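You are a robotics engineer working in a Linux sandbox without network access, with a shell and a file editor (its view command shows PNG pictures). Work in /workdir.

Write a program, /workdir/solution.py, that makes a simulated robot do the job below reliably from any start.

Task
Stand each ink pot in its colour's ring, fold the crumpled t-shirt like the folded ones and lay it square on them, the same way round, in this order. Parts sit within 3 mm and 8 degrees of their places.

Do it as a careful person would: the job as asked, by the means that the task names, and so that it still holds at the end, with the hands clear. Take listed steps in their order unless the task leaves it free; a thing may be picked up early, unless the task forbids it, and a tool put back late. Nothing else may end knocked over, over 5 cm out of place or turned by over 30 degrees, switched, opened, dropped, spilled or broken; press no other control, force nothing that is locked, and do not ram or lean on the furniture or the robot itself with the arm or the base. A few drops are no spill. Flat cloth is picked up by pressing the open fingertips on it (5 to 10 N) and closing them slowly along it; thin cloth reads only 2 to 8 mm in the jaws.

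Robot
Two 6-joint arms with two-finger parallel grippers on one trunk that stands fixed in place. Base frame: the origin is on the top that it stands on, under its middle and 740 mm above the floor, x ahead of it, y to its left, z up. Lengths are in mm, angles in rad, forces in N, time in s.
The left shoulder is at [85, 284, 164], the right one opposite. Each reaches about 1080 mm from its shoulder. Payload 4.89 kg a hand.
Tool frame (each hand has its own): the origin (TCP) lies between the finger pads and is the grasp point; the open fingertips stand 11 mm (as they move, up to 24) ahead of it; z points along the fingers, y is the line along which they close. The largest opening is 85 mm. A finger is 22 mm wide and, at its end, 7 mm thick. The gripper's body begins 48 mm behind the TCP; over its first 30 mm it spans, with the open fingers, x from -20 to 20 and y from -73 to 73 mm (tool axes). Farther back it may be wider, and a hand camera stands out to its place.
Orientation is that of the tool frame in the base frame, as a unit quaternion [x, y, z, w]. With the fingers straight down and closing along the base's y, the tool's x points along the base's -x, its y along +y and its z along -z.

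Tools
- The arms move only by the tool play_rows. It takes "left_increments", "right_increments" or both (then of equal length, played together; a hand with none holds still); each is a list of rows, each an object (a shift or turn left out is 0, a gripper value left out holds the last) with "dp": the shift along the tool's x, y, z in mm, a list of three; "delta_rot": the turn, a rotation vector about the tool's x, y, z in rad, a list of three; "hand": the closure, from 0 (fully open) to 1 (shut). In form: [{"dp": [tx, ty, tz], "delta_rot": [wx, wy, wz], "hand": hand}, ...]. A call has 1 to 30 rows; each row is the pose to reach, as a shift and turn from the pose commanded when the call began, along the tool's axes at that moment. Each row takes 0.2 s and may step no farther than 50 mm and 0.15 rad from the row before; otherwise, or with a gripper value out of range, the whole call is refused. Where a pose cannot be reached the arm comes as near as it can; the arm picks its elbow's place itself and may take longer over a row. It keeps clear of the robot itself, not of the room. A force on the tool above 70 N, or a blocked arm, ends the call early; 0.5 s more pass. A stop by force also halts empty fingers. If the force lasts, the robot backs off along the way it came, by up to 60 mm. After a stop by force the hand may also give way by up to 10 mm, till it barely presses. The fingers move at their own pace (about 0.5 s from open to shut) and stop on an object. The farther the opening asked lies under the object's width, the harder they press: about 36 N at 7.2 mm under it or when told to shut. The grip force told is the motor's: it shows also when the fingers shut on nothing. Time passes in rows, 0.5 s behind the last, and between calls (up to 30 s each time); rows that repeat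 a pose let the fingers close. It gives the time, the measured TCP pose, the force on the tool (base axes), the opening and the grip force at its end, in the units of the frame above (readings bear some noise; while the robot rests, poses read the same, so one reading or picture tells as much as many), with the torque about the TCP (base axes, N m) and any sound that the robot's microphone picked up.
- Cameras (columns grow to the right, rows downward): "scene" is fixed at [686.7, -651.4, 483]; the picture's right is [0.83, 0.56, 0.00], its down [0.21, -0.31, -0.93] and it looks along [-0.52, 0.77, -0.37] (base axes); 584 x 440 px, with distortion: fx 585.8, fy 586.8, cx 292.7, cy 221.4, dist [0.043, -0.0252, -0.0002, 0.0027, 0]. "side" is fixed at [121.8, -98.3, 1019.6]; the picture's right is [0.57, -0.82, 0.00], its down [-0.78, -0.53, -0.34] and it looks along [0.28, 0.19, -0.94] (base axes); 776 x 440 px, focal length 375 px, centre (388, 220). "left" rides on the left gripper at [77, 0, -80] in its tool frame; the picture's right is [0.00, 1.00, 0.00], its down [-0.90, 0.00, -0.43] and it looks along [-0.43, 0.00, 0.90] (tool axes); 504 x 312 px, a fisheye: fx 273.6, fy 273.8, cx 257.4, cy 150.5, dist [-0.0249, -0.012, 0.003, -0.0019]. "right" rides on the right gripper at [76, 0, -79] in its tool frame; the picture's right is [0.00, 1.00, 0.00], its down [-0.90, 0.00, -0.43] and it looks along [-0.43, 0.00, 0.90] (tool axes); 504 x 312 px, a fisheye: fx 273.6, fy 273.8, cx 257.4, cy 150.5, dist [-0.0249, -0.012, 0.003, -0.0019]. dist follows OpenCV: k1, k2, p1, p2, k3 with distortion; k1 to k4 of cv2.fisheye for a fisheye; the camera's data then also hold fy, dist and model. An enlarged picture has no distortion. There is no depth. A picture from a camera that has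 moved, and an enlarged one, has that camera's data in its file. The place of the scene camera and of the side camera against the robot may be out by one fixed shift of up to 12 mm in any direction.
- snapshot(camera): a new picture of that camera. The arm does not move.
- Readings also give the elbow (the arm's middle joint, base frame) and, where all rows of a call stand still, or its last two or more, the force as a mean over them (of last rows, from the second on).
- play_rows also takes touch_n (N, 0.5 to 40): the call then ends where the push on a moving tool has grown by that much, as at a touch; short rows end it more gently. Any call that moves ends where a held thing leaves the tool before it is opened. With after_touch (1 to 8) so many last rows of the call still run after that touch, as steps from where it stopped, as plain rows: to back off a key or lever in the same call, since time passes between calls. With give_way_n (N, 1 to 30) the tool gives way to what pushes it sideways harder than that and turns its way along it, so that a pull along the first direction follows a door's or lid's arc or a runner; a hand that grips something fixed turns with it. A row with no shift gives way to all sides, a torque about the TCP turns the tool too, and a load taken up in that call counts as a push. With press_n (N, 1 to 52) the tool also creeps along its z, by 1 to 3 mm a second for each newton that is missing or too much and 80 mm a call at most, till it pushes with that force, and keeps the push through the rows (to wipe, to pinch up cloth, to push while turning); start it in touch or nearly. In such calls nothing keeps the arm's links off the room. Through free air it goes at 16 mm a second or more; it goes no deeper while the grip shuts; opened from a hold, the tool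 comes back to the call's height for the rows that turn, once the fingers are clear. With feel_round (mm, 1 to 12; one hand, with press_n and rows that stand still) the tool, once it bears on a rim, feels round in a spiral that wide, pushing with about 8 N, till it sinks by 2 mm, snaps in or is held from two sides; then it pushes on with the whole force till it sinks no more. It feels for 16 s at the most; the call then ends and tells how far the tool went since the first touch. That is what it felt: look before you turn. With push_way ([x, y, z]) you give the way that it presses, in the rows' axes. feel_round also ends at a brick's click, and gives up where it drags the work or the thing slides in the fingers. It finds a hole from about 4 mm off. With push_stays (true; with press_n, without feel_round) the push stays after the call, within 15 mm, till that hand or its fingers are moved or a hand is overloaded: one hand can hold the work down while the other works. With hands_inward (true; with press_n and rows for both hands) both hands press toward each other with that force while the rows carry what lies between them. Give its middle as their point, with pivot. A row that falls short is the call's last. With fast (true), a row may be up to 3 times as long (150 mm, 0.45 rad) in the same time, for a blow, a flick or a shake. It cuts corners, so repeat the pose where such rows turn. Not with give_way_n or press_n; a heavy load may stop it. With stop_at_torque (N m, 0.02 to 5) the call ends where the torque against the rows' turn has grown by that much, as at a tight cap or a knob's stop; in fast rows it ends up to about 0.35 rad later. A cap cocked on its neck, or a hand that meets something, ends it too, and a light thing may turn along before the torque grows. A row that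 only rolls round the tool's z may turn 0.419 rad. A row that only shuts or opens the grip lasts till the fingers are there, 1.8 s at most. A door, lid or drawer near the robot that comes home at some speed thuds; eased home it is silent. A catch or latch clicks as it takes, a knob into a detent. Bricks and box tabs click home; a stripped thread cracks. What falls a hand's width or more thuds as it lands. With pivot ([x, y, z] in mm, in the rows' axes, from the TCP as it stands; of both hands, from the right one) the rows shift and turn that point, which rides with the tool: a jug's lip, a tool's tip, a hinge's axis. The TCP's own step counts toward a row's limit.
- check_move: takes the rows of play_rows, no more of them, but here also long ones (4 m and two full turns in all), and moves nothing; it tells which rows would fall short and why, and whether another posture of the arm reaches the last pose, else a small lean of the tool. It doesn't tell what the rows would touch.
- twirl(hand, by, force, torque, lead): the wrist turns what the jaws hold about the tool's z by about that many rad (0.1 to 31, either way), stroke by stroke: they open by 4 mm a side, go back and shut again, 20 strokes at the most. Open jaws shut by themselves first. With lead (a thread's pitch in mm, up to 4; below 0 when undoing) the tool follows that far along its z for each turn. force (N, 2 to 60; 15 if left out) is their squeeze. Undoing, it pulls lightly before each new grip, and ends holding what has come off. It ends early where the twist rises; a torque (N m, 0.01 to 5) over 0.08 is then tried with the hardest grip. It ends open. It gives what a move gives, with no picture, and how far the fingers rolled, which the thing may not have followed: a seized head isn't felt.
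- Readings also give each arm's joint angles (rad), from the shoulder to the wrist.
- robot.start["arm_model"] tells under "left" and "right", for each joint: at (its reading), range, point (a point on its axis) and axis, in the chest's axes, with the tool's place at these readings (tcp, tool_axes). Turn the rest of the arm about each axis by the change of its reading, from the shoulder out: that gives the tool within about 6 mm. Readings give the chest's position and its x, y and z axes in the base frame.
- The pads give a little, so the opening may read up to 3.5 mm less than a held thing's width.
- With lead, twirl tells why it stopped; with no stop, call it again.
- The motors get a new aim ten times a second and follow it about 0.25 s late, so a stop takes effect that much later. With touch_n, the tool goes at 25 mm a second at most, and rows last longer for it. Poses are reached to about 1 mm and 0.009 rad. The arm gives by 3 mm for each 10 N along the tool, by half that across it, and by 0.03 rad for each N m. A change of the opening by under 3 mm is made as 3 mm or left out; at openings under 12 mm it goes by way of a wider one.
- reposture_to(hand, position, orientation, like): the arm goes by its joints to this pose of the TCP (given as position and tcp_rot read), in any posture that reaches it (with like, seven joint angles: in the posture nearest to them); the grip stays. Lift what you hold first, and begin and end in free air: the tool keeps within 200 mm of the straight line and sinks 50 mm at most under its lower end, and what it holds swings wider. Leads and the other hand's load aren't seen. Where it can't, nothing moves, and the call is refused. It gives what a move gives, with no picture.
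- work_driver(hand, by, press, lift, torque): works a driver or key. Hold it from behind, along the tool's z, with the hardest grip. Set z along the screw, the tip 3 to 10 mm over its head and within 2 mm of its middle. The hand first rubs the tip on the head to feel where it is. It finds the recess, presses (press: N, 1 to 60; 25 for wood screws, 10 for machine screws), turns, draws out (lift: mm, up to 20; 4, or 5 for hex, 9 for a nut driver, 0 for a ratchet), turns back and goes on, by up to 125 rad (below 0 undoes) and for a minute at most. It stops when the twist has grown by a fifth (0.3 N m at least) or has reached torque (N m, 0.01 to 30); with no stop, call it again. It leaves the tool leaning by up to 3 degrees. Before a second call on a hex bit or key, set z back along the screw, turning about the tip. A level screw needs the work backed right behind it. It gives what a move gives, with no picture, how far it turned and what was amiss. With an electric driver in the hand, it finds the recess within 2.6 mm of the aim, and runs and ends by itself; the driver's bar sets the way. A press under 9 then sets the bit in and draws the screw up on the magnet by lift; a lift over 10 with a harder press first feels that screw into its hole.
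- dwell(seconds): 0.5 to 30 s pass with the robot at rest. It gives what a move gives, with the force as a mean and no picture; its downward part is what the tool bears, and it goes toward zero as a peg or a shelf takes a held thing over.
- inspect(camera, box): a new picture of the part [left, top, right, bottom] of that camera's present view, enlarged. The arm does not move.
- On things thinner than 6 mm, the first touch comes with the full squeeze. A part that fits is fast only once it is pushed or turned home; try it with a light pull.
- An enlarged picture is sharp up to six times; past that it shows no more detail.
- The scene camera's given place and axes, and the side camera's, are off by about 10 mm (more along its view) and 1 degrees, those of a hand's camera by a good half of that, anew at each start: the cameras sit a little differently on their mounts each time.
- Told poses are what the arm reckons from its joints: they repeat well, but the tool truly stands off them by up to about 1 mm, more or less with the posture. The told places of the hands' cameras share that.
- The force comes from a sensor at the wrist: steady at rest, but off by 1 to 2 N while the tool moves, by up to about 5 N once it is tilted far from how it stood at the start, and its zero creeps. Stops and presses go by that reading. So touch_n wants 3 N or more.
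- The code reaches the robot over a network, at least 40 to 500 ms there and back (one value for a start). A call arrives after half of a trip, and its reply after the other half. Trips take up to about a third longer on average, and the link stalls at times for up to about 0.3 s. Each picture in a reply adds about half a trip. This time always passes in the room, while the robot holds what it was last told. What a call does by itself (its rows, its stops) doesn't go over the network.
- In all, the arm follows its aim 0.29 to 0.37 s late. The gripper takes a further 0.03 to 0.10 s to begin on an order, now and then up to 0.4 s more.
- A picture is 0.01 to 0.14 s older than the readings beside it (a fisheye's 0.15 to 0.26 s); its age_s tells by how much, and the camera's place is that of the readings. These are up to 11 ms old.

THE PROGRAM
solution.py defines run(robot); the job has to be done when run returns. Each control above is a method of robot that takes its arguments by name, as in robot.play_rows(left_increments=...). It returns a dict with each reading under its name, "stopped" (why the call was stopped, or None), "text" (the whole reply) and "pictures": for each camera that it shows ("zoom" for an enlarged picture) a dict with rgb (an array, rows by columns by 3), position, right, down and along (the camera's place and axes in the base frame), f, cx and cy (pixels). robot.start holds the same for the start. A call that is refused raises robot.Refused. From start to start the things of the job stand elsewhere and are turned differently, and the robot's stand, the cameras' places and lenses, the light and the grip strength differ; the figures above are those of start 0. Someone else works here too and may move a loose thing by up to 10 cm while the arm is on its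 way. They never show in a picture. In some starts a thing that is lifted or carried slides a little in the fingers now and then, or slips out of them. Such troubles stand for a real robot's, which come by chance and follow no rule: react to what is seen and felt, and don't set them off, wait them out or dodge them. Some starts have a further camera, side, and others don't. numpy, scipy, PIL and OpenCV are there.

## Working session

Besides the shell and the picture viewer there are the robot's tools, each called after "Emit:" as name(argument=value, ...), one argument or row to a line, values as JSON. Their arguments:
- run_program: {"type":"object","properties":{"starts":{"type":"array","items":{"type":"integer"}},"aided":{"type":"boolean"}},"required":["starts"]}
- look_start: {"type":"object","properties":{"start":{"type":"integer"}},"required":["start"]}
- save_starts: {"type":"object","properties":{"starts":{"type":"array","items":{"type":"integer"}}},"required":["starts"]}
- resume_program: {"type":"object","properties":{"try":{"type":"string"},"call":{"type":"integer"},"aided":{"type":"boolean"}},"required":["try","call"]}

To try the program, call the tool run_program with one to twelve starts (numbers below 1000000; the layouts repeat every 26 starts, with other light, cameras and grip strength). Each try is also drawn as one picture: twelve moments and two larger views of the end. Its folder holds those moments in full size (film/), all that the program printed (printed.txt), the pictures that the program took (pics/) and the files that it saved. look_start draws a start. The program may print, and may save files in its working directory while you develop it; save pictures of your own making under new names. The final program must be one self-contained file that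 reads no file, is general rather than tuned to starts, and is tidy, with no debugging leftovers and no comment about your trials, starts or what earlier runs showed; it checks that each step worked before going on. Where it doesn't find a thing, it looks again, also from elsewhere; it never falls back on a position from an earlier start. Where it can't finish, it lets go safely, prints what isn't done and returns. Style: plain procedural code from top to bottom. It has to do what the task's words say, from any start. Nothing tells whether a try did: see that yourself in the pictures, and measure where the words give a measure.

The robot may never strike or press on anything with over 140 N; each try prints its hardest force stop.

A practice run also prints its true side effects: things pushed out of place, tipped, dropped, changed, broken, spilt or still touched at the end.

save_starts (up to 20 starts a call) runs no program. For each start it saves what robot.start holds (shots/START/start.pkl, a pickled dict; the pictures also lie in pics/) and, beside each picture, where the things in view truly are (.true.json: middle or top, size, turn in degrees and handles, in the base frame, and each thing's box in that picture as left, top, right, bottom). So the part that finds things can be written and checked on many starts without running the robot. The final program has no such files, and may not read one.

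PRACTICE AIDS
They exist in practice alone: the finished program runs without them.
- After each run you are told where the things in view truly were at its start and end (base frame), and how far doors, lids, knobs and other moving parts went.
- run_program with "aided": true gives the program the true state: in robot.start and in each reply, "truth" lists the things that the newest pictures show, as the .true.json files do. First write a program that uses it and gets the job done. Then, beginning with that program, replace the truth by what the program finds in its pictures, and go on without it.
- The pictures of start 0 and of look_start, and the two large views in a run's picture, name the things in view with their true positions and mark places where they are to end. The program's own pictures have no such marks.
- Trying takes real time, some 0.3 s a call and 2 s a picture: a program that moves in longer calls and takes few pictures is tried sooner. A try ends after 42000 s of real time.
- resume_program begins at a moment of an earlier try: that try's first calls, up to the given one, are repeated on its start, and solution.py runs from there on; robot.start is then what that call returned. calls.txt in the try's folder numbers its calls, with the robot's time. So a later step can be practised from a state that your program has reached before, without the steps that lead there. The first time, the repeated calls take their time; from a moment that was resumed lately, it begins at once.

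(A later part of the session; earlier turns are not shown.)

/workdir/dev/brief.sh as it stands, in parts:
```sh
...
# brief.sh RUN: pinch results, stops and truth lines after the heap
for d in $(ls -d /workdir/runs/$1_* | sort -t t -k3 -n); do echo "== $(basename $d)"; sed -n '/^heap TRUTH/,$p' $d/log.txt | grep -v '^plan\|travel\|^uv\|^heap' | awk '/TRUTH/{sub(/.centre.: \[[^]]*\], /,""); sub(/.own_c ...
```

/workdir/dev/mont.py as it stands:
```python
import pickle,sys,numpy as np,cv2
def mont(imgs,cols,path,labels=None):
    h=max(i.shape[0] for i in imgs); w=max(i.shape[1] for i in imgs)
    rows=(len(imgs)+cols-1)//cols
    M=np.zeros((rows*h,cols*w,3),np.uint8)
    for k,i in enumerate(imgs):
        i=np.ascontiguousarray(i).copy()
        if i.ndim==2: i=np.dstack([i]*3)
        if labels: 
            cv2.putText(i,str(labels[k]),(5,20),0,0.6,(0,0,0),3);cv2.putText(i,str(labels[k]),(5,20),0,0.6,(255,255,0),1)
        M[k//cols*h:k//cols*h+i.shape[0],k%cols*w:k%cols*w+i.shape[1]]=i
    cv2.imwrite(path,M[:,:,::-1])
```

View /workdir/view/a.png

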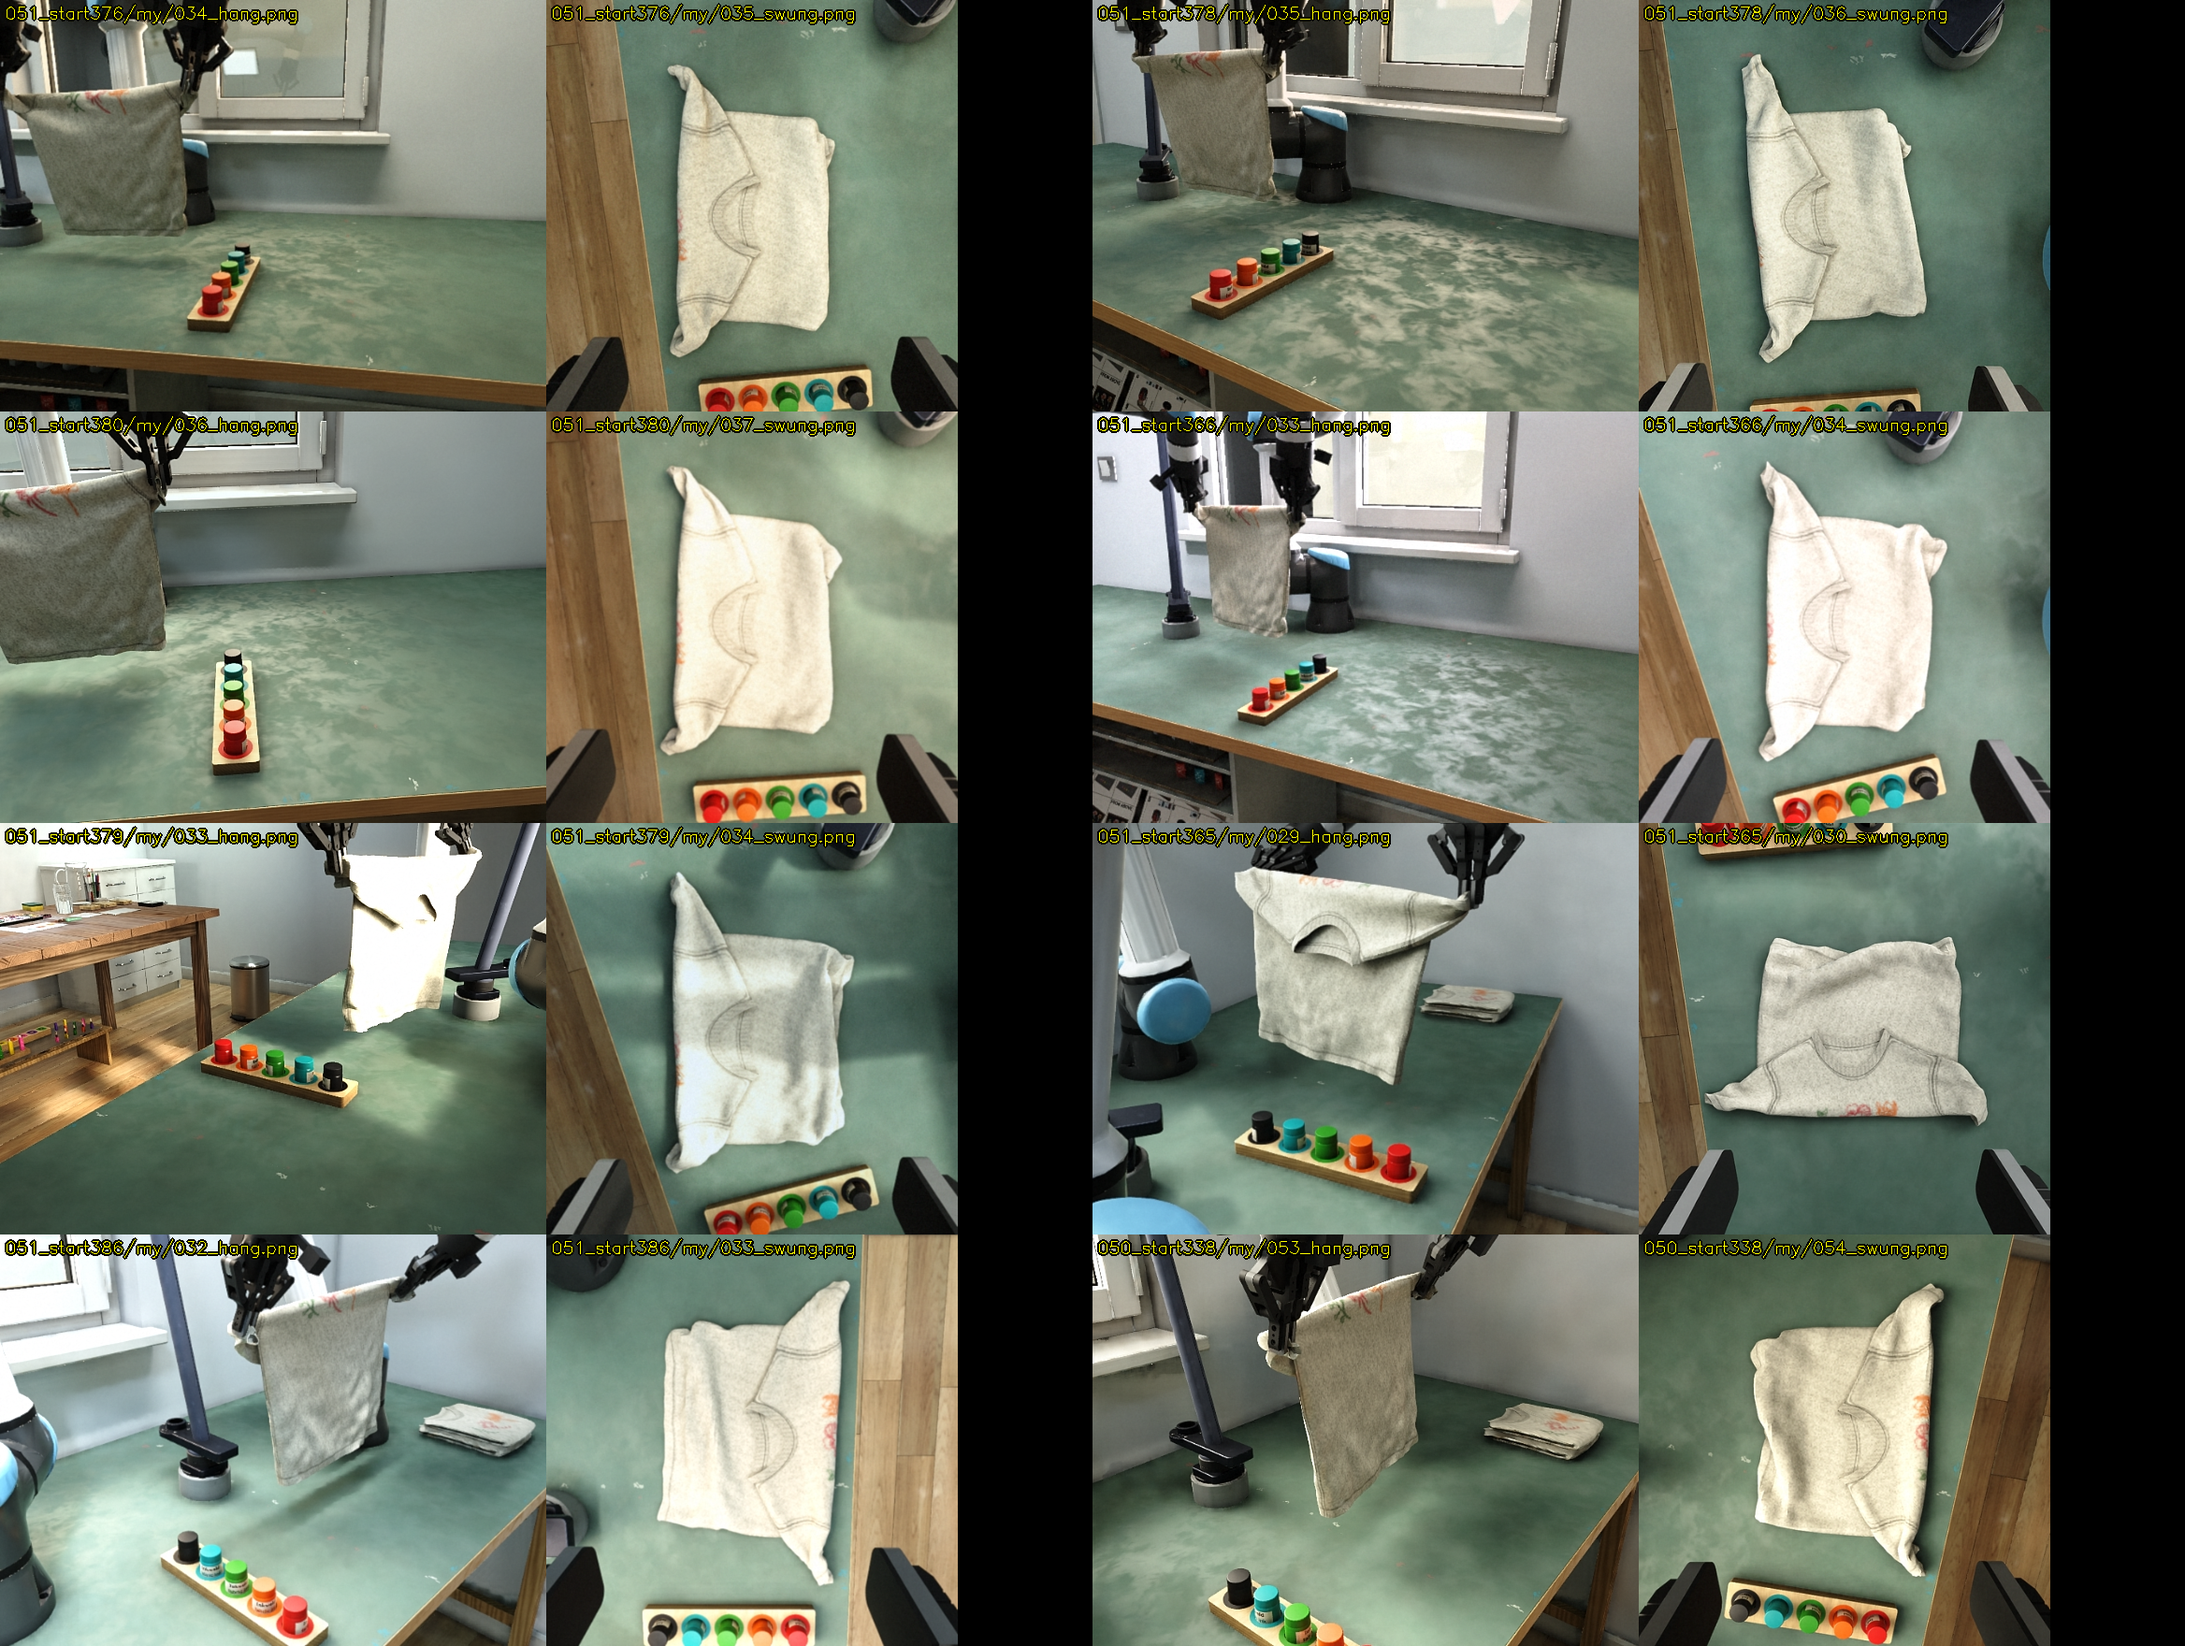

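```bash
cd /workdir && grep -n -A22 "^def weave" dev/release42.py; grep -n -A12 "^def sleeve_tracks" dev/release42.py; grep -n -A14 "^def swing_down" dev/release42.py; grep -n "^SWING\|^SWUNG" dev/release4*.py; for r in $(ls -d runs/0[2-4]*_start* | grep -v '041\|042'); do [ -f $r/log.txt ] && grep -q "'fast': True" $r/log.txt && { echo -n "$r "; grep -B3 -m1 "'fast': True" $r/log.txt | grep -E "^  #" | tail -2 | sed 's/F=\[[^]]*\]//g; s/real=[0-9]*//; s/e=[0-9]*//g; s/w=[0-9.]*//g; s/\[-*0\.[^]]*\]//g' | tr -d '\n' | tr -s ' ' | cut -c1-190; echo; }; done | tail -60
```

```text
1472:def weave(pairs, spacing=90.):
1473-    """Two tracks through pairs of waypoints, with further ones where the pair goes far or turns much."""
1474-    pairs = np.array(pairs, float)
1475-    middles, halves = pairs[:, :, :3].mean(1), (pairs[:, 0, :3] - pairs[:, 1, :3]) / 2
1476-    turns = np.unwrap(np.degrees(np.arctan2(halves[:, 1], halves[:, 0])), period=360)
1477-    twists = np.unwrap(pairs[:, :, 3] - turns[:, None], period=180, axis=0)
1478-    states = np.c_[middles, np.hypot(halves[:, 0], halves[:, 1]), halves[:, 2], turns, twists]
1479-    filled = [states[0]]
1480-    for a, b in zip(states, states[1:]):
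1481-        count = int(np.ceil(max(np.linalg.norm(b[:3] - a[:3]) / spacing, abs(b[5] - a[5]) / 20, 0.1)))
1482-        filled += [a + (b - a) * (n + 1) / count for n in range(count)]
1483-    return [[np.r_[s[:3] + side * at(s[3] * direction(s[5]), s[4]), s[5] + s[6 + k]] for s in filled] for k, side in enumerate((1, -1))]
1484-
1485-
1486-def frame_between(left, right):
1487-    return frame((np.asarray(left)[:2] + right[:2]) / 2, heading(np.asarray(left)[:2] - right[:2]) - 90)
1488-
1489-
1490-def sleeve_tracks(pinches, F):
1491-    """Lift by the sleeves, spread them, and swing the shirt down onto F."""
1492-    start = frame_between(*pinches)
1493-    pairs = [[np.r_[x, y, z, closing] for x, y, closing in pinches] for z in (0.5, 45)]
1494-    return weave(pairs + abreast(start, [(20, 150)], 160, 90) + abreast(start, [(0, 360)], SLEEVE - 25, 90) + abreast(F, SWING, SLEEVE, 90))
1490:def sleeve_tracks(pinches, F):
1491-    """Lift by the sleeves, spread them, and swing the shirt down onto F."""
1492-    start = frame_between(*pinches)
1493-    pairs = [[np.r_[x, y, z, closing] for x, y, closing in pinches] for z in (0.5, 45)]
1494-    return weave(pairs + abreast(start, [(20, 150)], 160, 90) + abreast(start, [(0, 360)], SLEEVE - 25, 90) + abreast(F, SWING, SLEEVE, 90))
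1495-
1496-
1497-def hem_tracks(corners, F):
1498-    """Lift by the corners of the hem till the shirt hangs free, and lay it flat on F."""
1499-    start = frame_between(*corners)
1500-    half = distance(*corners) / 2 - 15
1501-    return weave(abreast(start, [(14, 0.5)], half, 0) + abreast(start, [(20, 60)], (half + HEM) / 2, 0)
1502-                 + abreast(start, [(20, 200), (40, 330), (80, 450)], HEM, 0) + abreast(F, LAY, HEM, 0))
1668:def swing_down(patch, pinches, F):
1669-    """Take the heap by its sleeves, and swing it down face down with the hem in the open."""
1670-    plan = pinch(sleeve_tracks(pinches, F), patch, 48)
1671-    if plan is None:
1672-        return False
1673-    swing = len(SWING) - 1
1674-    done = follow(plan, slice(1, -swing))
1675-    done = done and follow(plan, slice(-swing, None), 149, fast=True)
1676-    let_go(45) if done else set_down()
1677-    return done
1678-
1679-
1680-def lay_flat(patch, F, flat):
1681-    plan = pinch(hem_tracks(hem_corners(patch, F), flat), patch, 34)
1682-    if plan is None:
dev/release41.py:1444:SWING = [(110, 376), (0, 366), (-115, 346), (-115, 276), (-65, 191), (-5, 116), (55, 56), (100, 21), (120, 12)]
dev/release41.py:1445:SWUNG_HEM = -140.
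dev/release42.py:1462:SWING = [(110, 376), (0, 366), (-115, 346), (-115, 276), (-65, 191), (-5, 116), (55, 56), (100, 21), (120, 12)]
dev/release42.py:1463:SWUNG_HEM = -140.
runs/038_start152  #75 t=179.8 rows=23 l:[205, 333, 371] r:[198, -70, 370] #77 t=183.3 rows=8 {'fast': True} l:[429, 327, 35] r:[428, -78, 35] 

runs/038_start155  #77 t=178.8 rows=29 l:[251, 311, 372] r:[246, -94, 371] #79 t=181.3 rows=8 {'fast': True} l:[474, 316, 36] r:[473, -90, 35] 

runs/039_start156  #91 t=239.9 rows=25 l:[292, 373, 371] r:[282, -34, 368] #93 t=243.0 rows=8 {'fast': True} l:[518, 372, 34] r:[520, -31, 36] 

runs/039_start159  #79 t=196.4 rows=24 l:[253, 223, 371] r:[248, -176, 370] #81 t=199.2 rows=8 {'fast': True} l:[473, 222, 35] r:[474, -183, 35] 

runs/039_start160  #88 t=233.2 rows=25 l:[307, 342, 370] r:[302, -62, 369] #90 t=236.1 rows=8 {'fast': True} l:[536, 343, 37] r:[535, -62, 36] 

runs/039_start161  #77 t=190.5 rows=25 l:[253, 312, 372] r:[246, -93, 371] #79 t=193.4 rows=8 {'fast': True} l:[474, 313, 35] r:[473, -91, 35] 

runs/039_start162  #78 t=193.4 rows=27 l:[293, 327, 372] r:[287, -77, 370] #80 t=195.8 rows=8 {'fast': True} l:[519, 326, 36] r:[519, -78, 35] 

runs/039_start163  #83 t=192.1 rows=25 l:[309, 342, 371] r:[300, -62, 370] #85 t=194.7 rows=8 {'fast': True} l:[533, 342, 34] r:[534, -63, 35] 

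runs/039_start169  #77 t=191.9 rows=22 l:[293, 373, 371] r:[286, -33, 368] #79 t=194.2 rows=8 {'fast': True} l:[520, 372, 36] r:[520, -33, 36] 

runs/039_start173  #85 t=227.1 rows=29 l:[142, -8, 369] r:[542, -4, 369] #87 t=229.9 rows=8 {'fast': True} l:[146, 218, 35] r:[543, 232, 36] 

runs/039_start174  #77 t=200.6 rows=26 l:[292, 328, 372] r:[290, -76, 372] #79 t=203.6 rows=8 {'fast': True} l:[521, 328, 36] r:[520, -76, 36] 

runs/039_start175  #89 t=241.4 rows=25 l:[248, 293, 371] r:[310, -108, 370] #91 t=244.5 rows=8 {'fast': True} l:[468, 330, 36] r:[536, -68, 35] 

runs/039_start179  #79 t=194.9 rows=23 l:[300, 238, 372] r:[292, -166, 372] #81 t=197.7 rows=8 {'fast': True} l:[519, 237, 35] r:[520, -166, 36] 

runs/039_start180  #83 t=205.9 rows=23 l:[254, 298, 372] r:[250, -109, 372] #85 t=208.9 rows=8 {'fast': True} l:[472, 297, 34] r:[474, -106, 37] 

runs/040_start185  #77 t=199.2 rows=25 l:[252, 253, 371] r:[248, -146, 370] #79 t=202.1 rows=8 {'fast': True} l:[475, 253, 35] r:[474, -152, 36] 

runs/040_start186  #77 t=214.2 rows=29 l:[144, -22, 367] r:[543, -17, 369] #79 t=217.3 rows=8 {'fast': True} l:[145, 200, 36] r:[543, 216, 36] 

runs/040_start187  #77 t=209.6 rows=25 l:[237, 312, 372] r:[235, -92, 372] #79 t=212.8 rows=8 {'fast': True} l:[459, 313, 35] r:[458, -93, 35] 

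runs/040_start206  #77 t=203.7 rows=23 l:[253, 314, 372] r:[248, -91, 372] #79 t=206.8 rows=8 {'fast': True} l:[472, 312, 34] r:[474, -90, 36] 

runs/040_start207  #77 t=188.2 rows=29 l:[251, 312, 372] r:[248, -92, 371] #79 t=190.8 rows=8 {'fast': True} l:[474, 312, 36] r:[473, -91, 35] 

runs/040_start211  #77 t=187.2 rows=25 l:[267, 220, 371] r:[267, -182, 371] #79 t=189.7 rows=8 {'fast': True} l:[489, 223, 36] r:[488, -182, 35] 

runs/040_start213  #77 t=203.0 rows=25 l:[253, 314, 372] r:[246, -92, 371] #79 t=206.0 rows=8 {'fast': True} l:[472, 311, 34] r:[474, -93, 36] 

runs/040_start232  #81 t=203.4 rows=23 l:[254, 313, 371] r:[248, -93, 370] #83 t=206.5 rows=8 {'fast': True} l:[475, 313, 36] r:[474, -91, 36] 

runs/040_start239  #82 t=189.9 rows=25 l:[253, 298, 372] r:[248, -105, 372] #84 t=192.7 rows=8 {'fast': True} l:[475, 298, 35] r:[474, -109, 36] 

runs/040_start258  #83 t=184.6 rows=23 l:[254, 312, 372] r:[250, -92, 372] #85 t=187.1 rows=8 {'fast': True} l:[474, 311, 34] r:[475, -93, 37] 

runs/049_start313  #86 t=234.0 rows=26 l:[549, 358, 371] r:[286, 43, 370] #88 t=237.0 rows=8 {'fast': True} l:[725, 220, 33] r:[467, -108, 38] 

runs/049_start314  #91 t=275.2 rows=16 l:[434, 209, 368] r:[89, 8, 369] #93 t=278.6 rows=8 {'fast': True} l:[546, 14, 36] r:[203, -194, 32] 

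runs/049_start324  #93 t=267.2 rows=18 l:[454, 237, 372] r:[145, -19, 370] #95 t=270.4 rows=8 {'fast': True} l:[599, 61, 37] r:[296, -198, 35] 

runs/049_start327  #91 t=251.2 rows=22 l:[436, 222, 370] r:[89, 21, 370] #93 t=254.0 rows=8 {'fast': True} l:[535, 33, 36] r:[204, -178, 32] 

runs/049_start328  #94 t=268.3 rows=20 l:[444, 239, 369] r:[134, -14, 366] #96 t=271.5 rows=8 {'fast': True} l:[576, 72, 37] r:[282, -199, 36] 

runs/049_start333  #92 t=232.1 rows=18 l:[434, 208, 370] r:[90, 6, 367] #94 t=234.7 rows=8 {'fast': True} l:[547, 13, 37] r:[203, -195, 33] 
```

```bash
cd /workdir && ls -d src_bak* runs/* | sed 's/_start.*//' | uniq -c | tr '\n' ' '; echo; for r in $(ls -d runs/0[0-3]*_start*); do [ -f $r/log.txt ] && grep -q "'fast': True" $r/log.txt && { echo -n "$r "; grep -B3 -m1 "'fast': True" $r/log.txt | grep -E "^  #" | tail -2 | sed 's/F=\[[^]]*\]//g; s/real=[0-9]*//; s/e=[0-9]*//g; s/w=[0-9.]*//g; s/\[-*0\.[^]]*\]//g' | tr -d '\n' | tr -s ' ' | cut -c1-190; }; done | head -70; grep -rn "SWING\b" --include=*.py . | grep -v "^./src/\|release4\|solution.py" | cut -c1-220 | head -30
```

```text
      1 runs/003       1 runs/004       4 runs/005      12 runs/006       1 runs/007       1 runs/008       1 runs/009       1 runs/010       1 runs/011       1 runs/012       1 runs/013       1 runs/014       1 runs/015       1 runs/016       1 runs/017       1 runs/018       4 runs/019       1 runs/020       1 runs/021       1 runs/022       1 runs/023       1 runs/024       1 runs/025       1 runs/026       2 runs/027       3 runs/028       8 runs/029       4 runs/030       3 runs/031       4 runs/032       1 runs/033       1 runs/034       4 runs/035      12 runs/036      12 runs/037      12 runs/038      12 runs/039      12 runs/040      12 runs/041      10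 runs/042       2 runs/043       4 runs/044       6 runs/045       6 runs/046       6 runs/047       4 runs/048       6 runs/049       8 runs/050       8 runs/051       1 src_bak_0140       1 src_bak_0250       1 src_bak_0800       1 src_bak_1025       1 src_bak_1341       1 src_bak_1640       1 src_bak_1724       1 src_bak_1935b       1 src_bak_1950       1 src_bak_2115       1 src_bak_2250 
runs/006_start10  #29 t=74.5 rows=18 {'touch_n': 3.5} l:[420, 350, 449] err=79.3 g=33.0 r:[421, -71, 446] err=79.8 g=32.3 stopped in row 4 (right hand): the force on the tool changed by as much as was asked;
runs/006_start13  #30 t=78.7 rows=18 {'touch_n': 3.5} l:[420, 351, 448] err=78.9 g=20.3 r:[420, -70, 447] err=78.7 g=20.7 stopped in row 5 (left hand): the force on the tool changed by as much as was asked; 
runs/006_start17  #29 t=94.0 rows=19 {'touch_n': 3.5} l:[421, 351, 448] err=78.8 g=24.7 r:[422, -70, 448] err=78.8 g=24.4 stopped in row 5 (right hand): the force on the tool changed by as much as was asked;
runs/006_start19  #29 t=76.2 rows=18 {'touch_n': 3.5} l:[420, 292, 448] err=86.6 g=24.3 r:[417, -12, 450] err=85.3 g=24.8 stopped in row 4 (left hand): the force on the tool changed by as much as was asked; 
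runs/006_start20  #27 t=68.6 rows=18 {'touch_n': 3.5} l:[420, 294, 450] err=83.6 g=8.9 r:[419, -14, 450] err=82.8 g=13.4 stopped in row 4 (left hand): the force on the tool changed by as much as was asked; t
runs/006_start26  #29 t=67.4 rows=18 {'touch_n': 3.5} l:[419, 292, 451] err=86.7 g=30.9 r:[419, -12, 452] err=85.8 g=41.6 stopped in row 3 (right hand): the force on the tool changed by as much as was asked;
runs/006_start4  #27 t=80.6 rows=18 {'touch_n': 3.5} l:[422, 353, 448] err=76.7 g=21.0 r:[421, -73, 448] err=76.9 g=8.3 stopped in row 5 (left hand): the force on the tool changed by as much as was asked; t
runs/006_start6  #29 t=84.4 rows=18 {'touch_n': 3.5} l:[418, 352, 451] err=77.2 g=25.9 r:[421, -73, 445] err=78.0 g=25.6 stopped in row 5 (left hand): the force on the tool changed by as much as was asked; 
runs/006_start7  #28 t=66.7 rows=18 {'touch_n': 3.5} l:[419, 348, 447] err=78.0 g=28.2 r:[420, -70, 447] err=78.5 g=39.6 stopped in row 5 (left hand): the force on the tool changed by as much as was asked; 
runs/007_start1  #51 t=90.6 rows=11 l:[401, 375, 399] err=1.6 g=30.8 r:[401, -34, 398] err=2.3 g=5.3 #52 t=92.9 rows=8 {'fast': True} l:[410, 374, 36] err=1.3 g=30.4 r:[410, -35, 37] err=1.0 g=5.2 
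runs/012_start1  #2 t=106.1 rows=13 l:[402, 274, 490] err=4.9 g=26.3 r:[400, 42, 491] err=3.2 g=10.0 #4 t=108.8 rows=9 {'fast': True} l:[136, 271, 34] err=0.8 g=26.6 r:[135, 42, 34] err=0.6 g=10.3 
runs/013_start1  #3 t=105.5 rows=12 l:[350, 338, 492] err=2.9 g=30.6 r:[350, 5, 490] err=4.6 g=30.7 #5 t=108.1 rows=9 {'fast': True} l:[510, 339, 36] err=0.9 g=30.5 r:[509, 3, 35] err=1.4 g=30.6 
runs/014_start1  #3 t=105.4 rows=12 l:[351, 339, 492] err=2.8 g=6.3 r:[349, 5, 491] err=3.8 g=15.7 #5 t=108.9 rows=9 {'fast': True} l:[510, 341, 36] err=1.5 g=6.1 r:[510, 4, 36] err=0.2 g=16.4 
runs/015_start1  #1 t=93.0 rows=8 {'fast': True} l:[391, 374, 36] err=1.5 g=31.1 r:[391, -35, 37] err=1.2 g=5.6 
runs/017_start1  #1 t=92.8 rows=7 {'fast': True} l:[310, 375, 36] err=0.6 g=31.1 r:[311, -35, 37] err=1.2 g=5.7 
runs/018_start1  #1 t=92.7 rows=7 {'fast': True} l:[335, 375, 36] err=0.7 g=31.1 r:[336, -34, 37] err=1.3 g=5.6 
runs/019_start105  #82 t=132.9 rows=12 l:[371, 373, 395] err=2.5 g=22.6 r:[371, -34, 397] err=1.3 g=22.9 #83 t=135.4 rows=7 {'fast': True} l:[312, 376, 33] err=1.4 g=22.7 r:[312, -34, 33] err=1.1 g=22.8 
runs/019_start27  #51 t=93.3 rows=12 l:[370, 374, 395] err=2.1 g=33.3 r:[371, -36, 395] err=1.4 g=32.9 #52 t=95.8 rows=7 {'fast': True} l:[311, 376, 34] err=1.5 g=32.7 r:[314, -34, 35] err=2.2 g=33.0 
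runs/019_start53  #51 t=82.4 rows=12 l:[370, 372, 395] err=3.7 g=23.3 r:[369, -35, 395] err=1.6 g=23.5 #52 t=84.8 rows=7 {'fast': True} l:[341, 377, 31] err=2.6 g=24.1 r:[342, -35, 33] err=1.7 g=23.6 
runs/019_start79  #77 t=67.8 rows=12 l:[386, 348, 158] err=240.5 g=0.1 r:[397, 4, 161] err=239.6 g=21.2 stopped in row 7 (left hand): the held thing left the tool; the commanded pose is now the #78 t=70.3 ro
runs/030_start23  #108 t=267.8 rows=23 l:[170, 154, 396] r:[557, 158, 398] #110 t=270.6 rows=8 {'fast': True} l:[164, 168, 35] r:[560, 169, 36] 
runs/030_start6  #116 t=263.5 rows=19 l:[516, 484, 402] r:[441, 88, 398] #118 t=267.0 rows=8 {'fast': True} l:[524, 486, 37] r:[452, 84, 37] 
runs/032_start29  #78 t=182.8 rows=24 l:[253, 224, 370] r:[246, -177, 371] #80 t=185.4 rows=8 {'fast': True} l:[473, 222, 35] r:[474, -182, 34] 
runs/032_start34  #140 t=293.7 rows=26 l:[295, 326, 372] r:[289, -77, 371] #142 t=296.3 rows=8 {'fast': True} l:[519, 326, 36] r:[520, -79, 35] 
runs/035_start58  #78 t=213.6 rows=27 l:[291, 328, 372] r:[289, -78, 370] #80 t=216.5 rows=8 {'fast': True} l:[520, 328, 36] r:[520, -79, 35] 
runs/035_start61  #76 t=189.5 rows=24 l:[586, 374, 369] r:[276, 113, 369] #78 t=192.3 rows=8 {'fast': True} l:[737, 193, 35] r:[429, -68, 37] 
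runs/037_start100  #79 t=182.0 rows=23 l:[207, 332, 372] r:[199, -70, 370] #81 t=184.5 rows=8 {'fast': True} l:[428, 326, 35] r:[430, -77, 36] 
runs/037_start101  #77 t=195.4 rows=23 l:[308, 237, 371] r:[308, -166, 372] #79 t=198.2 rows=8 {'fast': True} l:[536, 235, 36] r:[535, -168, 35] 
runs/037_start102  #75 t=180.7 rows=23 l:[254, 313, 371] r:[248, -91, 371] #77 t=183.3 rows=8 {'fast': True} l:[474, 311, 35] r:[474, -92, 36] 
runs/037_start104  #79 t=221.0 rows=25 l:[308, 342, 372] r:[299, -62, 370] #81 t=224.2 rows=8 {'fast': True} l:[534, 342, 35] r:[535, -65, 36] 
runs/037_start107  #82 t=187.4 rows=23 l:[254, 222, 371] r:[248, -175, 372] #84 t=189.8 rows=8 {'fast': True} l:[474, 224, 35] r:[474, -183, 35] 
runs/037_start109  #77 t=178.7 rows=25 l:[252, 313, 372] r:[248, -94, 370] #79 t=181.2 rows=8 {'fast': True} l:[474, 313, 34] r:[474, -92, 36] 
runs/037_start111  #92 t=222.1 rows=25 l:[248, 291, 371] r:[312, -110, 370] #94 t=224.9 rows=8 {'fast': True} l:[467, 330, 35] r:[535, -68, 34] 
runs/037_start117  #79 t=208.7 rows=2 l:[159, -24, 370] r:[558, -20, 371] #81 t=211.4 rows=8 {'fast': True} l:[165, 212, 35] r:[558, 216, 36] 
runs/038_start133  #160 t=317.4 rows=25 l:[267, 267, 372] r:[262, -136, 370] #162 t=319.8 rows=8 {'fast': True} l:[489, 267, 35] r:[487, -140, 35] 
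runs/038_start137  #83 t=196.6 rows=8 l:[576, 173, 369] r:[187, 238, 369] #85 t=199.2 rows=8 {'fast': True} l:[534, -57, 34] r:[138, 9, 36] 
runs/038_start138  #243 t=489.1 rows=25 l:[293, 372, 372] r:[284, -33, 367] #245 t=491.8 rows=8 {'fast': True} l:[519, 374, 35] r:[519, -33, 36] 
runs/038_start139  #79 t=201.2 rows=25 l:[586, 389, 368] r:[276, 128, 369] #81 t=203.7 rows=8 {'fast': True} l:[738, 208, 35] r:[426, -53, 36] 
runs/038_start140  #86 t=205.4 rows=25 l:[292, 358, 372] r:[285, -47, 369] #88 t=207.9 rows=8 {'fast': True} l:[520, 358, 35] r:[519, -48, 35] 
runs/038_start147  #81 t=206.3 rows=13 l:[543, 179, 370] r:[150, 176, 368] #83 t=208.9 rows=8 {'fast': True} l:[544, -55, 36] r:[144, -54, 35] 
runs/038_start148  #98 t=214.9 rows=11 l:[543, 181, 371] r:[149, 176, 367] #100 t=217.3 rows=8 {'fast': True} l:[541, -55, 35] r:[143, -55, 36] 
runs/038_start149  #80 t=203.4 rows=6 l:[543, 181, 370] r:[149, 176, 368] #82 t=205.8 rows=8 {'fast': True} l:[542, -56, 36] r:[144, -55, 36] 
runs/038_start150  #86 t=204.9 rows=27 l:[293, 326, 372] r:[287, -78, 369] #88 t=207.3 rows=8 {'fast': True} l:[520, 327, 35] r:[520, -77, 36] 
runs/038_start152  #75 t=179.8 rows=23 l:[205, 333, 371] r:[198, -70, 370] #77 t=183.3 rows=8 {'fast': True} l:[429, 327, 35] r:[428, -78, 35] 
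runs/038_start155  #77 t=178.8 rows=29 l:[251, 311, 372] r:[246, -94, 371] #79 t=181.3 rows=8 {'fast': True} l:[474, 316, 36] r:[473, -90, 35] 
runs/039_start156  #91 t=239.9 rows=25 l:[292, 373, 371] r:[282, -34, 368] #93 t=243.0 rows=8 {'fast': True} l:[518, 372, 34] r:[520, -31, 36] 
runs/039_start159  #79 t=196.4 rows=24 l:[253, 223, 371] r:[248, -176, 370] #81 t=199.2 rows=8 {'fast': True} l:[473, 222, 35] r:[474, -183, 35] 
runs/039_start160  #88 t=233.2 rows=25 l:[307, 342, 370] r:[302, -62, 369] #90 t=236.1 rows=8 {'fast': True} l:[536, 343, 37] r:[535, -62, 36] 
runs/039_start161  #77 t=190.5 rows=25 l:[253, 312, 372] r:[246, -93, 371] #79 t=193.4 rows=8 {'fast': True} l:[474, 313, 35] r:[473, -91, 35] 
runs/039_start162  #78 t=193.4 rows=27 l:[293, 327, 372] r:[287, -77, 370] #80 t=195.8 rows=8 {'fast': True} l:[519, 326, 36] r:[519, -78, 35] 
runs/039_start163  #83 t=192.1 rows=25 l:[309, 342, 371] r:[300, -62, 370] #85 t=194.7 rows=8 {'fast': True} l:[533, 342, 34] r:[534, -63, 35] 
runs/039_start169  #77 t=191.9 rows=22 l:[293, 373, 371] r:[286, -33, 368] #79 t=194.2 rows=8 {'fast': True} l:[520, 372, 36] r:[520, -33, 36] 
runs/039_start173  #85 t=227.1 rows=29 l:[142, -8, 369] r:[542, -4, 369] #87 t=229.9 rows=8 {'fast': True} l:[146, 218, 35] r:[543, 232, 36] 
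runs/039_start174  #77 t=200.6 rows=26 l:[292, 328, 372] r:[290, -76, 372] #79 t=203.6 rows=8 {'fast': True} l:[521, 328, 36] r:[520, -76, 36] 
runs/039_start175  #89 t=241.4 rows=25 l:[248, 293, 371] r:[310, -108, 370] #91 t=244.5 rows=8 {'fast': True} l:[468, 330, 36] r:[536, -68, 35] 
runs/039_start179  #79 t=194.9 rows=23 l:[300, 238, 372] r:[292, -166, 372] #81 t=197.7 rows=8 {'fast': True} l:[519, 237, 35] r:[520, -166, 36] 
runs/039_start180  #83 t=205.9 rows=23 l:[254, 298, 372] r:[250, -109, 372] #85 t=208.9 rows=8 {'fast': True} l:[472, 297, 34] r:[474, -106, 37] 
./src_bak_1950/70_tracks.py:11:SWING = [(110, 376), (0, 366), (-115, 346), (-115, 276), (-65, 191), (-5, 116), (55, 56), (100, 21), (120, 12)]
./src_bak_1950/70_tracks.py:44:        pairs += abreast(start, [(0, 455)], SLEEVE - 25, 90) + abreast(F, [(SWING[0][0], 455)], SLEEVE, 90)
./src_bak_1950/70_tracks.py:47:    return weave(pairs + abreast(F, SWING, SLEEVE, 90))
./src_bak_1950/80_shirt.py:62:    swing = len(SWING) - 1
./src_bak_1640/70_tracks.py:11:SWING = [(110, 376), (0, 366), (-115, 346), (-115, 276), (-65, 191), (-5, 116), (55, 56), (100, 21), (120, 12)]
./src_bak_1640/70_tracks.py:43:    return weave(pairs + abreast(start, [(20, 150)], 160, 90) + abreast(start, [(0, 360)], SLEEVE - 25, 90) + abreast(F, SWING, SLEEVE, 90))
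./src_bak_1640/80_shirt.py:62:    swing = len(SWING) - 1
./src_bak_1025/70_tracks.py:11:SWING = [(110, 376), (0, 366), (-115, 346), (-115, 276), (-65, 191), (-5, 116), (55, 56), (100, 21), (120, 12)]
./src_bak_1025/70_tracks.py:43:    return weave(pairs + abreast(start, [(20, 150)], 160, 90) + abreast(start, [(0, 360)], SLEEVE - 25, 90) + abreast(F, SWING, SLEEVE, 90))
./src_bak_1025/80_shirt.py:62:    swing = len(SWING) - 1
./src_bak_0250/70_tracks.py:9:SWING = [(110, 376), (0, 366), (-115, 346), (-115, 276), (-65, 191), (-5, 116), (55, 56), (100, 21), (120, 12)]
./src_bak_0250/70_tracks.py:41:    return weave(pairs + abreast(start, [(20, 150)], 160, 90) + abreast(start, [(0, 360)], SLEEVE - 25, 90) + abreast(F, SWING, SLEEVE, 90))
./src_bak_0250/80_shirt.py:61:    swing = len(SWING) - 1
./src_bak_1935b/70_tracks.py:11:SWING = [(110, 376), (0, 366), (-115, 346), (-115, 276), (-65, 191), (-5, 116), (55, 56), (100, 21), (120, 12)]
./src_bak_1935b/70_tracks.py:44:        pairs += abreast(start, [(0, 455)], SLEEVE - 25, 90) + abreast(F, [(SWING[0][0], 455)], SLEEVE, 90)
./src_bak_1935b/70_tracks.py:47:    return weave(pairs + abreast(F, SWING, SLEEVE, 90))
./src_bak_1935b/80_shirt.py:81:    swing = len(SWING) - 1
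./src_bak_0140/70_tracks.py:9:SWING = [(110, 376), (0, 366), (-115, 346), (-115, 276), (-65, 191), (-5, 116), (55, 56), (100, 21), (120, 12)]
./src_bak_0140/70_tracks.py:41:    return weave(pairs + abreast(start, [(20, 150)], 160, 90) + abreast(start, [(0, 360)], SLEEVE - 25, 90) + abreast(F, SWING, SLEEVE, 90))
./src_bak_0140/80_shirt.py:61:    swing = len(SWING) - 1
./src_bak_1724/70_tracks.py:8:SWING = [(110, 376), (0, 366), (-115, 346), (-115, 276), (-65, 191), (-5, 116), (55, 56), (100, 21), (120, 12)]
./src_bak_1724/70_tracks.py:40:    return weave(pairs + abreast(start, [(20, 150)], 160, 90) + abreast(start, [(0, 360)], SLEEVE - 25, 90) + abreast(F, SWING, SLEEVE, 90), 120)
./src_bak_1724/80_shirt.py:62:    swing = len(SWING) - 1
./src_bak_2115/70_tracks.py:8:SWING = [(110, 376), (0, 366), (-115, 346), (-115, 276), (-65, 191), (-5, 116), (55, 56), (100, 21), (120, 12)]
./src_bak_2115/70_tracks.py:40:    return weave(pairs + abreast(start, [(20, 150)], 160, 90) + abreast(start, [(0, 360)], SLEEVE - 25, 90) + abreast(F, SWING, SLEEVE, 90))
./src_bak_2115/80_shirt.py:64:    swing = len(SWING) - 1
./src_bak_1341/70_tracks.py:11:SWING = [(110, 376), (0, 366), (-115, 346), (-115, 276), (-65, 191), (-5, 116), (55, 56), (100, 21), (120, 12)]
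./src_bak_1341/70_tracks.py:43:    return weave(pairs + abreast(start, [(20, 150)], 160, 90) + abreast(start, [(0, 360)], SLEEVE - 25, 90) + abreast(F, SWING, SLEEVE, 90))
./src_bak_1341/80_shirt.py:62:    swing = len(SWING) - 1
./src_bak_0800/70_tracks.py:11:SWING = [(110, 376), (0, 366), (-115, 346), (-115, 276), (-65, 191), (-5, 116), (55, 56), (100, 21), (120, 12)]
```

```bash
cd /workdir && ls runs/030_start23/my runs/030_start6/my | grep -E 'swung|hang|flat' | grep png; ls runs/019_start105 runs/019_start105/* | head -60 | tr '\n' ' '; ls runs/018_start1 runs/017_start1 runs/015_start1| tr '\n' ' '; grep -n "120\b" src_bak_1724/70_tracks.py; ls -la --time-style=full-iso -d src_bak_*; for r in 030_start23 030_start6; do grep -E "flat\?|hem " runs/$r/log.txt | cut -c1-200; done
```

```text
039_hang.png
040_swung.png
041_swung.png
042_flat.png
043_flat.png
046_hang.png
047_swung.png
048_swung.png
runs/019_start105/calls.txt runs/019_start105/film.png runs/019_start105/log.txt runs/019_start105/printed.txt runs/019_start105/solution.py  runs/019_start105: calls.txt film.png log.txt my printed.txt solution.py  runs/019_start105/my: 001_pot.json 001_pot.png 002_held.json 002_held.png 003_put.json 003_put.png 004_pot.json 004_pot.png 005_held.json 005_held.png 006_put.json 006_put.png 007_pot.json 007_pot.png 008_held.json 008_held.png 009_put.json 009_put.png 010_pot.json 010_pot.png 011_held.json 011_held.png 012_put.json 012_put.png 013_pot.json 013_pot.png 014_held.json 014_held.png 015_put.json 015_put.png 016_pot.json 016_pot.png 017_held.json 017_held.png 018_put.json 018_put.png 019_pot.json 019_pot.png 020_held.json 020_held.png 021_put.json 021_put.png 022_pot.json 022_pot.png 023_held.json runs/015_start1: calls.txt film.png log.txt my printed.txt solution.py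 variant_A  runs/017_start1: calls.txt film.png log.txt my printed.txt solution.py variant_C  runs/018_start1: calls.txt film.png log.txt my printed.txt solution.py 8:SWING = [(110, 376), (0, 366), (-115, 346), (-115, 276), (-65, 191), (-5, 116), (55, 56), (100, 21), (120, 12)]
40:    return weave(pairs + abreast(start, [(20, 150)], 160, 90) + abreast(start, [(0, 360)], SLEEVE - 25, 90) + abreast(F, SWING, SLEEVE, 90), 120)
drwxr-xr-x 2 agent agent 4096 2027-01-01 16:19:27.238576411 +0000 src_bak_0140
drwxr-xr-x 2 agent agent 4096 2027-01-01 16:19:58.442577727 +0000 src_bak_0250
drwxr-xr-x 2 agent agent 4096 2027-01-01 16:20:47.942579815 +0000 src_bak_0800
drwxr-xr-x 2 agent agent 4096 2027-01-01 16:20:57.270580209 +0000 src_bak_1025
drwxr-xr-x 2 agent agent 4096 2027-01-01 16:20:59.870580318 +0000 src_bak_1341
drwxr-xr-x 2 agent agent 4096 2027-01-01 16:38:21.426819984 +0000 src_bak_1640
drwxr-xr-x 2 agent agent 4096 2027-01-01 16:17:48.334572240 +0000 src_bak_1724
drwxr-xr-x 2 agent agent 4096 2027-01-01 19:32:59.874432778 +0000 src_bak_1935b
drwxr-xr-x 2 agent agent 4096 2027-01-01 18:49:12.409374720 +0000 src_bak_1950
drwxr-xr-x 2 agent agent 4096 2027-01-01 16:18:18.538573513 +0000 src_bak_2115
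drwxr-xr-x 2 agent agent 4096 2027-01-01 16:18:26.178573836 +0000 src_bak_2250
frame [333.2, 266.0, 97.1] hem -433.0 tips [[-1.0, 49.5], [1.1, -51.7]] edges [[-138.5, 127.6], [-180.8, 204.7], [-165.8, 167.3], [-159.1, 163.3], [-162.9, 158.3]]
frame [329.2, 261.8, 93.7] hem -436.2 tips [[-5.2, 50.3], [4.8, -51.0]] edges [[-164.0, 93.0], [-188.9, 90.7], [-173.6, 82.2], [-177.7, 78.1], [-182.4, 79.4]]
frame [341.6, 263.1, 95.0] hem -437.5 tips [[-3.0, 51.5], [3.3, -50.5]] edges [[-88.7, 92.4], [-86.5, 93.1], [-88.3, 89.4], [-89.8, 89.0], [-86.9, 89.7]]
```

```bash
cd /workdir && ls runs/015_start1/my runs/017_start1/my runs/018_start1/my runs/007_start1/my | grep png | tr '\n' ' '; ls runs/019_start105/my runs/019_start27/my runs/019_start53/my | grep png | grep -v 'pot\|held\|put'| tr '\n' ' '; python3 - <<'E'
import sys,cv2,glob; sys.path.insert(0,'dev')
from mont import mont
ims=[];lab=[]
for s in ['030_start23','030_start6']:
    f=sorted(glob.glob(f'runs/{s}/my/*_swung.png'))[0]
    ims.append(cv2.resize(cv2.imread(f),(360,360))[:,:,::-1]); lab.append(f[5:])
for s in sorted(glob.glob('runs/039_start*'))+sorted(glob.glob('runs/040_start*')):
    f=sorted(glob.glob(f'{s}/my/*_swung.png'))
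    if f: ims.append(cv2.resize(cv2.imread(f[0]),(360,360))[:,:,::-1]); lab.append(f[0][5:])
mont(ims[:20],5,'view/a.png',lab)
E
```

```text
001_pot.png 002_held.png 003_put.png 004_pot.png 005_held.png 006_put.png 007_pot.png 008_held.png 009_put.png 010_pot.png 011_held.png 012_put.png 013_pot.png 014_held.png 015_put.png 016_heap.png 017_top.png 001_mid.png 002_top.png 001_mid.png 002_top.png 001_top.png 002_mid.png 003_mid.png 004_top.png 005_mid.png 006_top.png 007_mid.png 008_top.png 009_mid.png 010_mid.png 011_top.png 028_heap.png 029_top.png 030_mid.png 031_top.png 032_mid.png 033_top.png 034_mid.png 035_top.png 036_mid.png 037_top.png 016_heap.png 017_top.png 018_mid.png 019_top.png 016_heap.png 017_top.png 018_mid.png 019_top.png 
```

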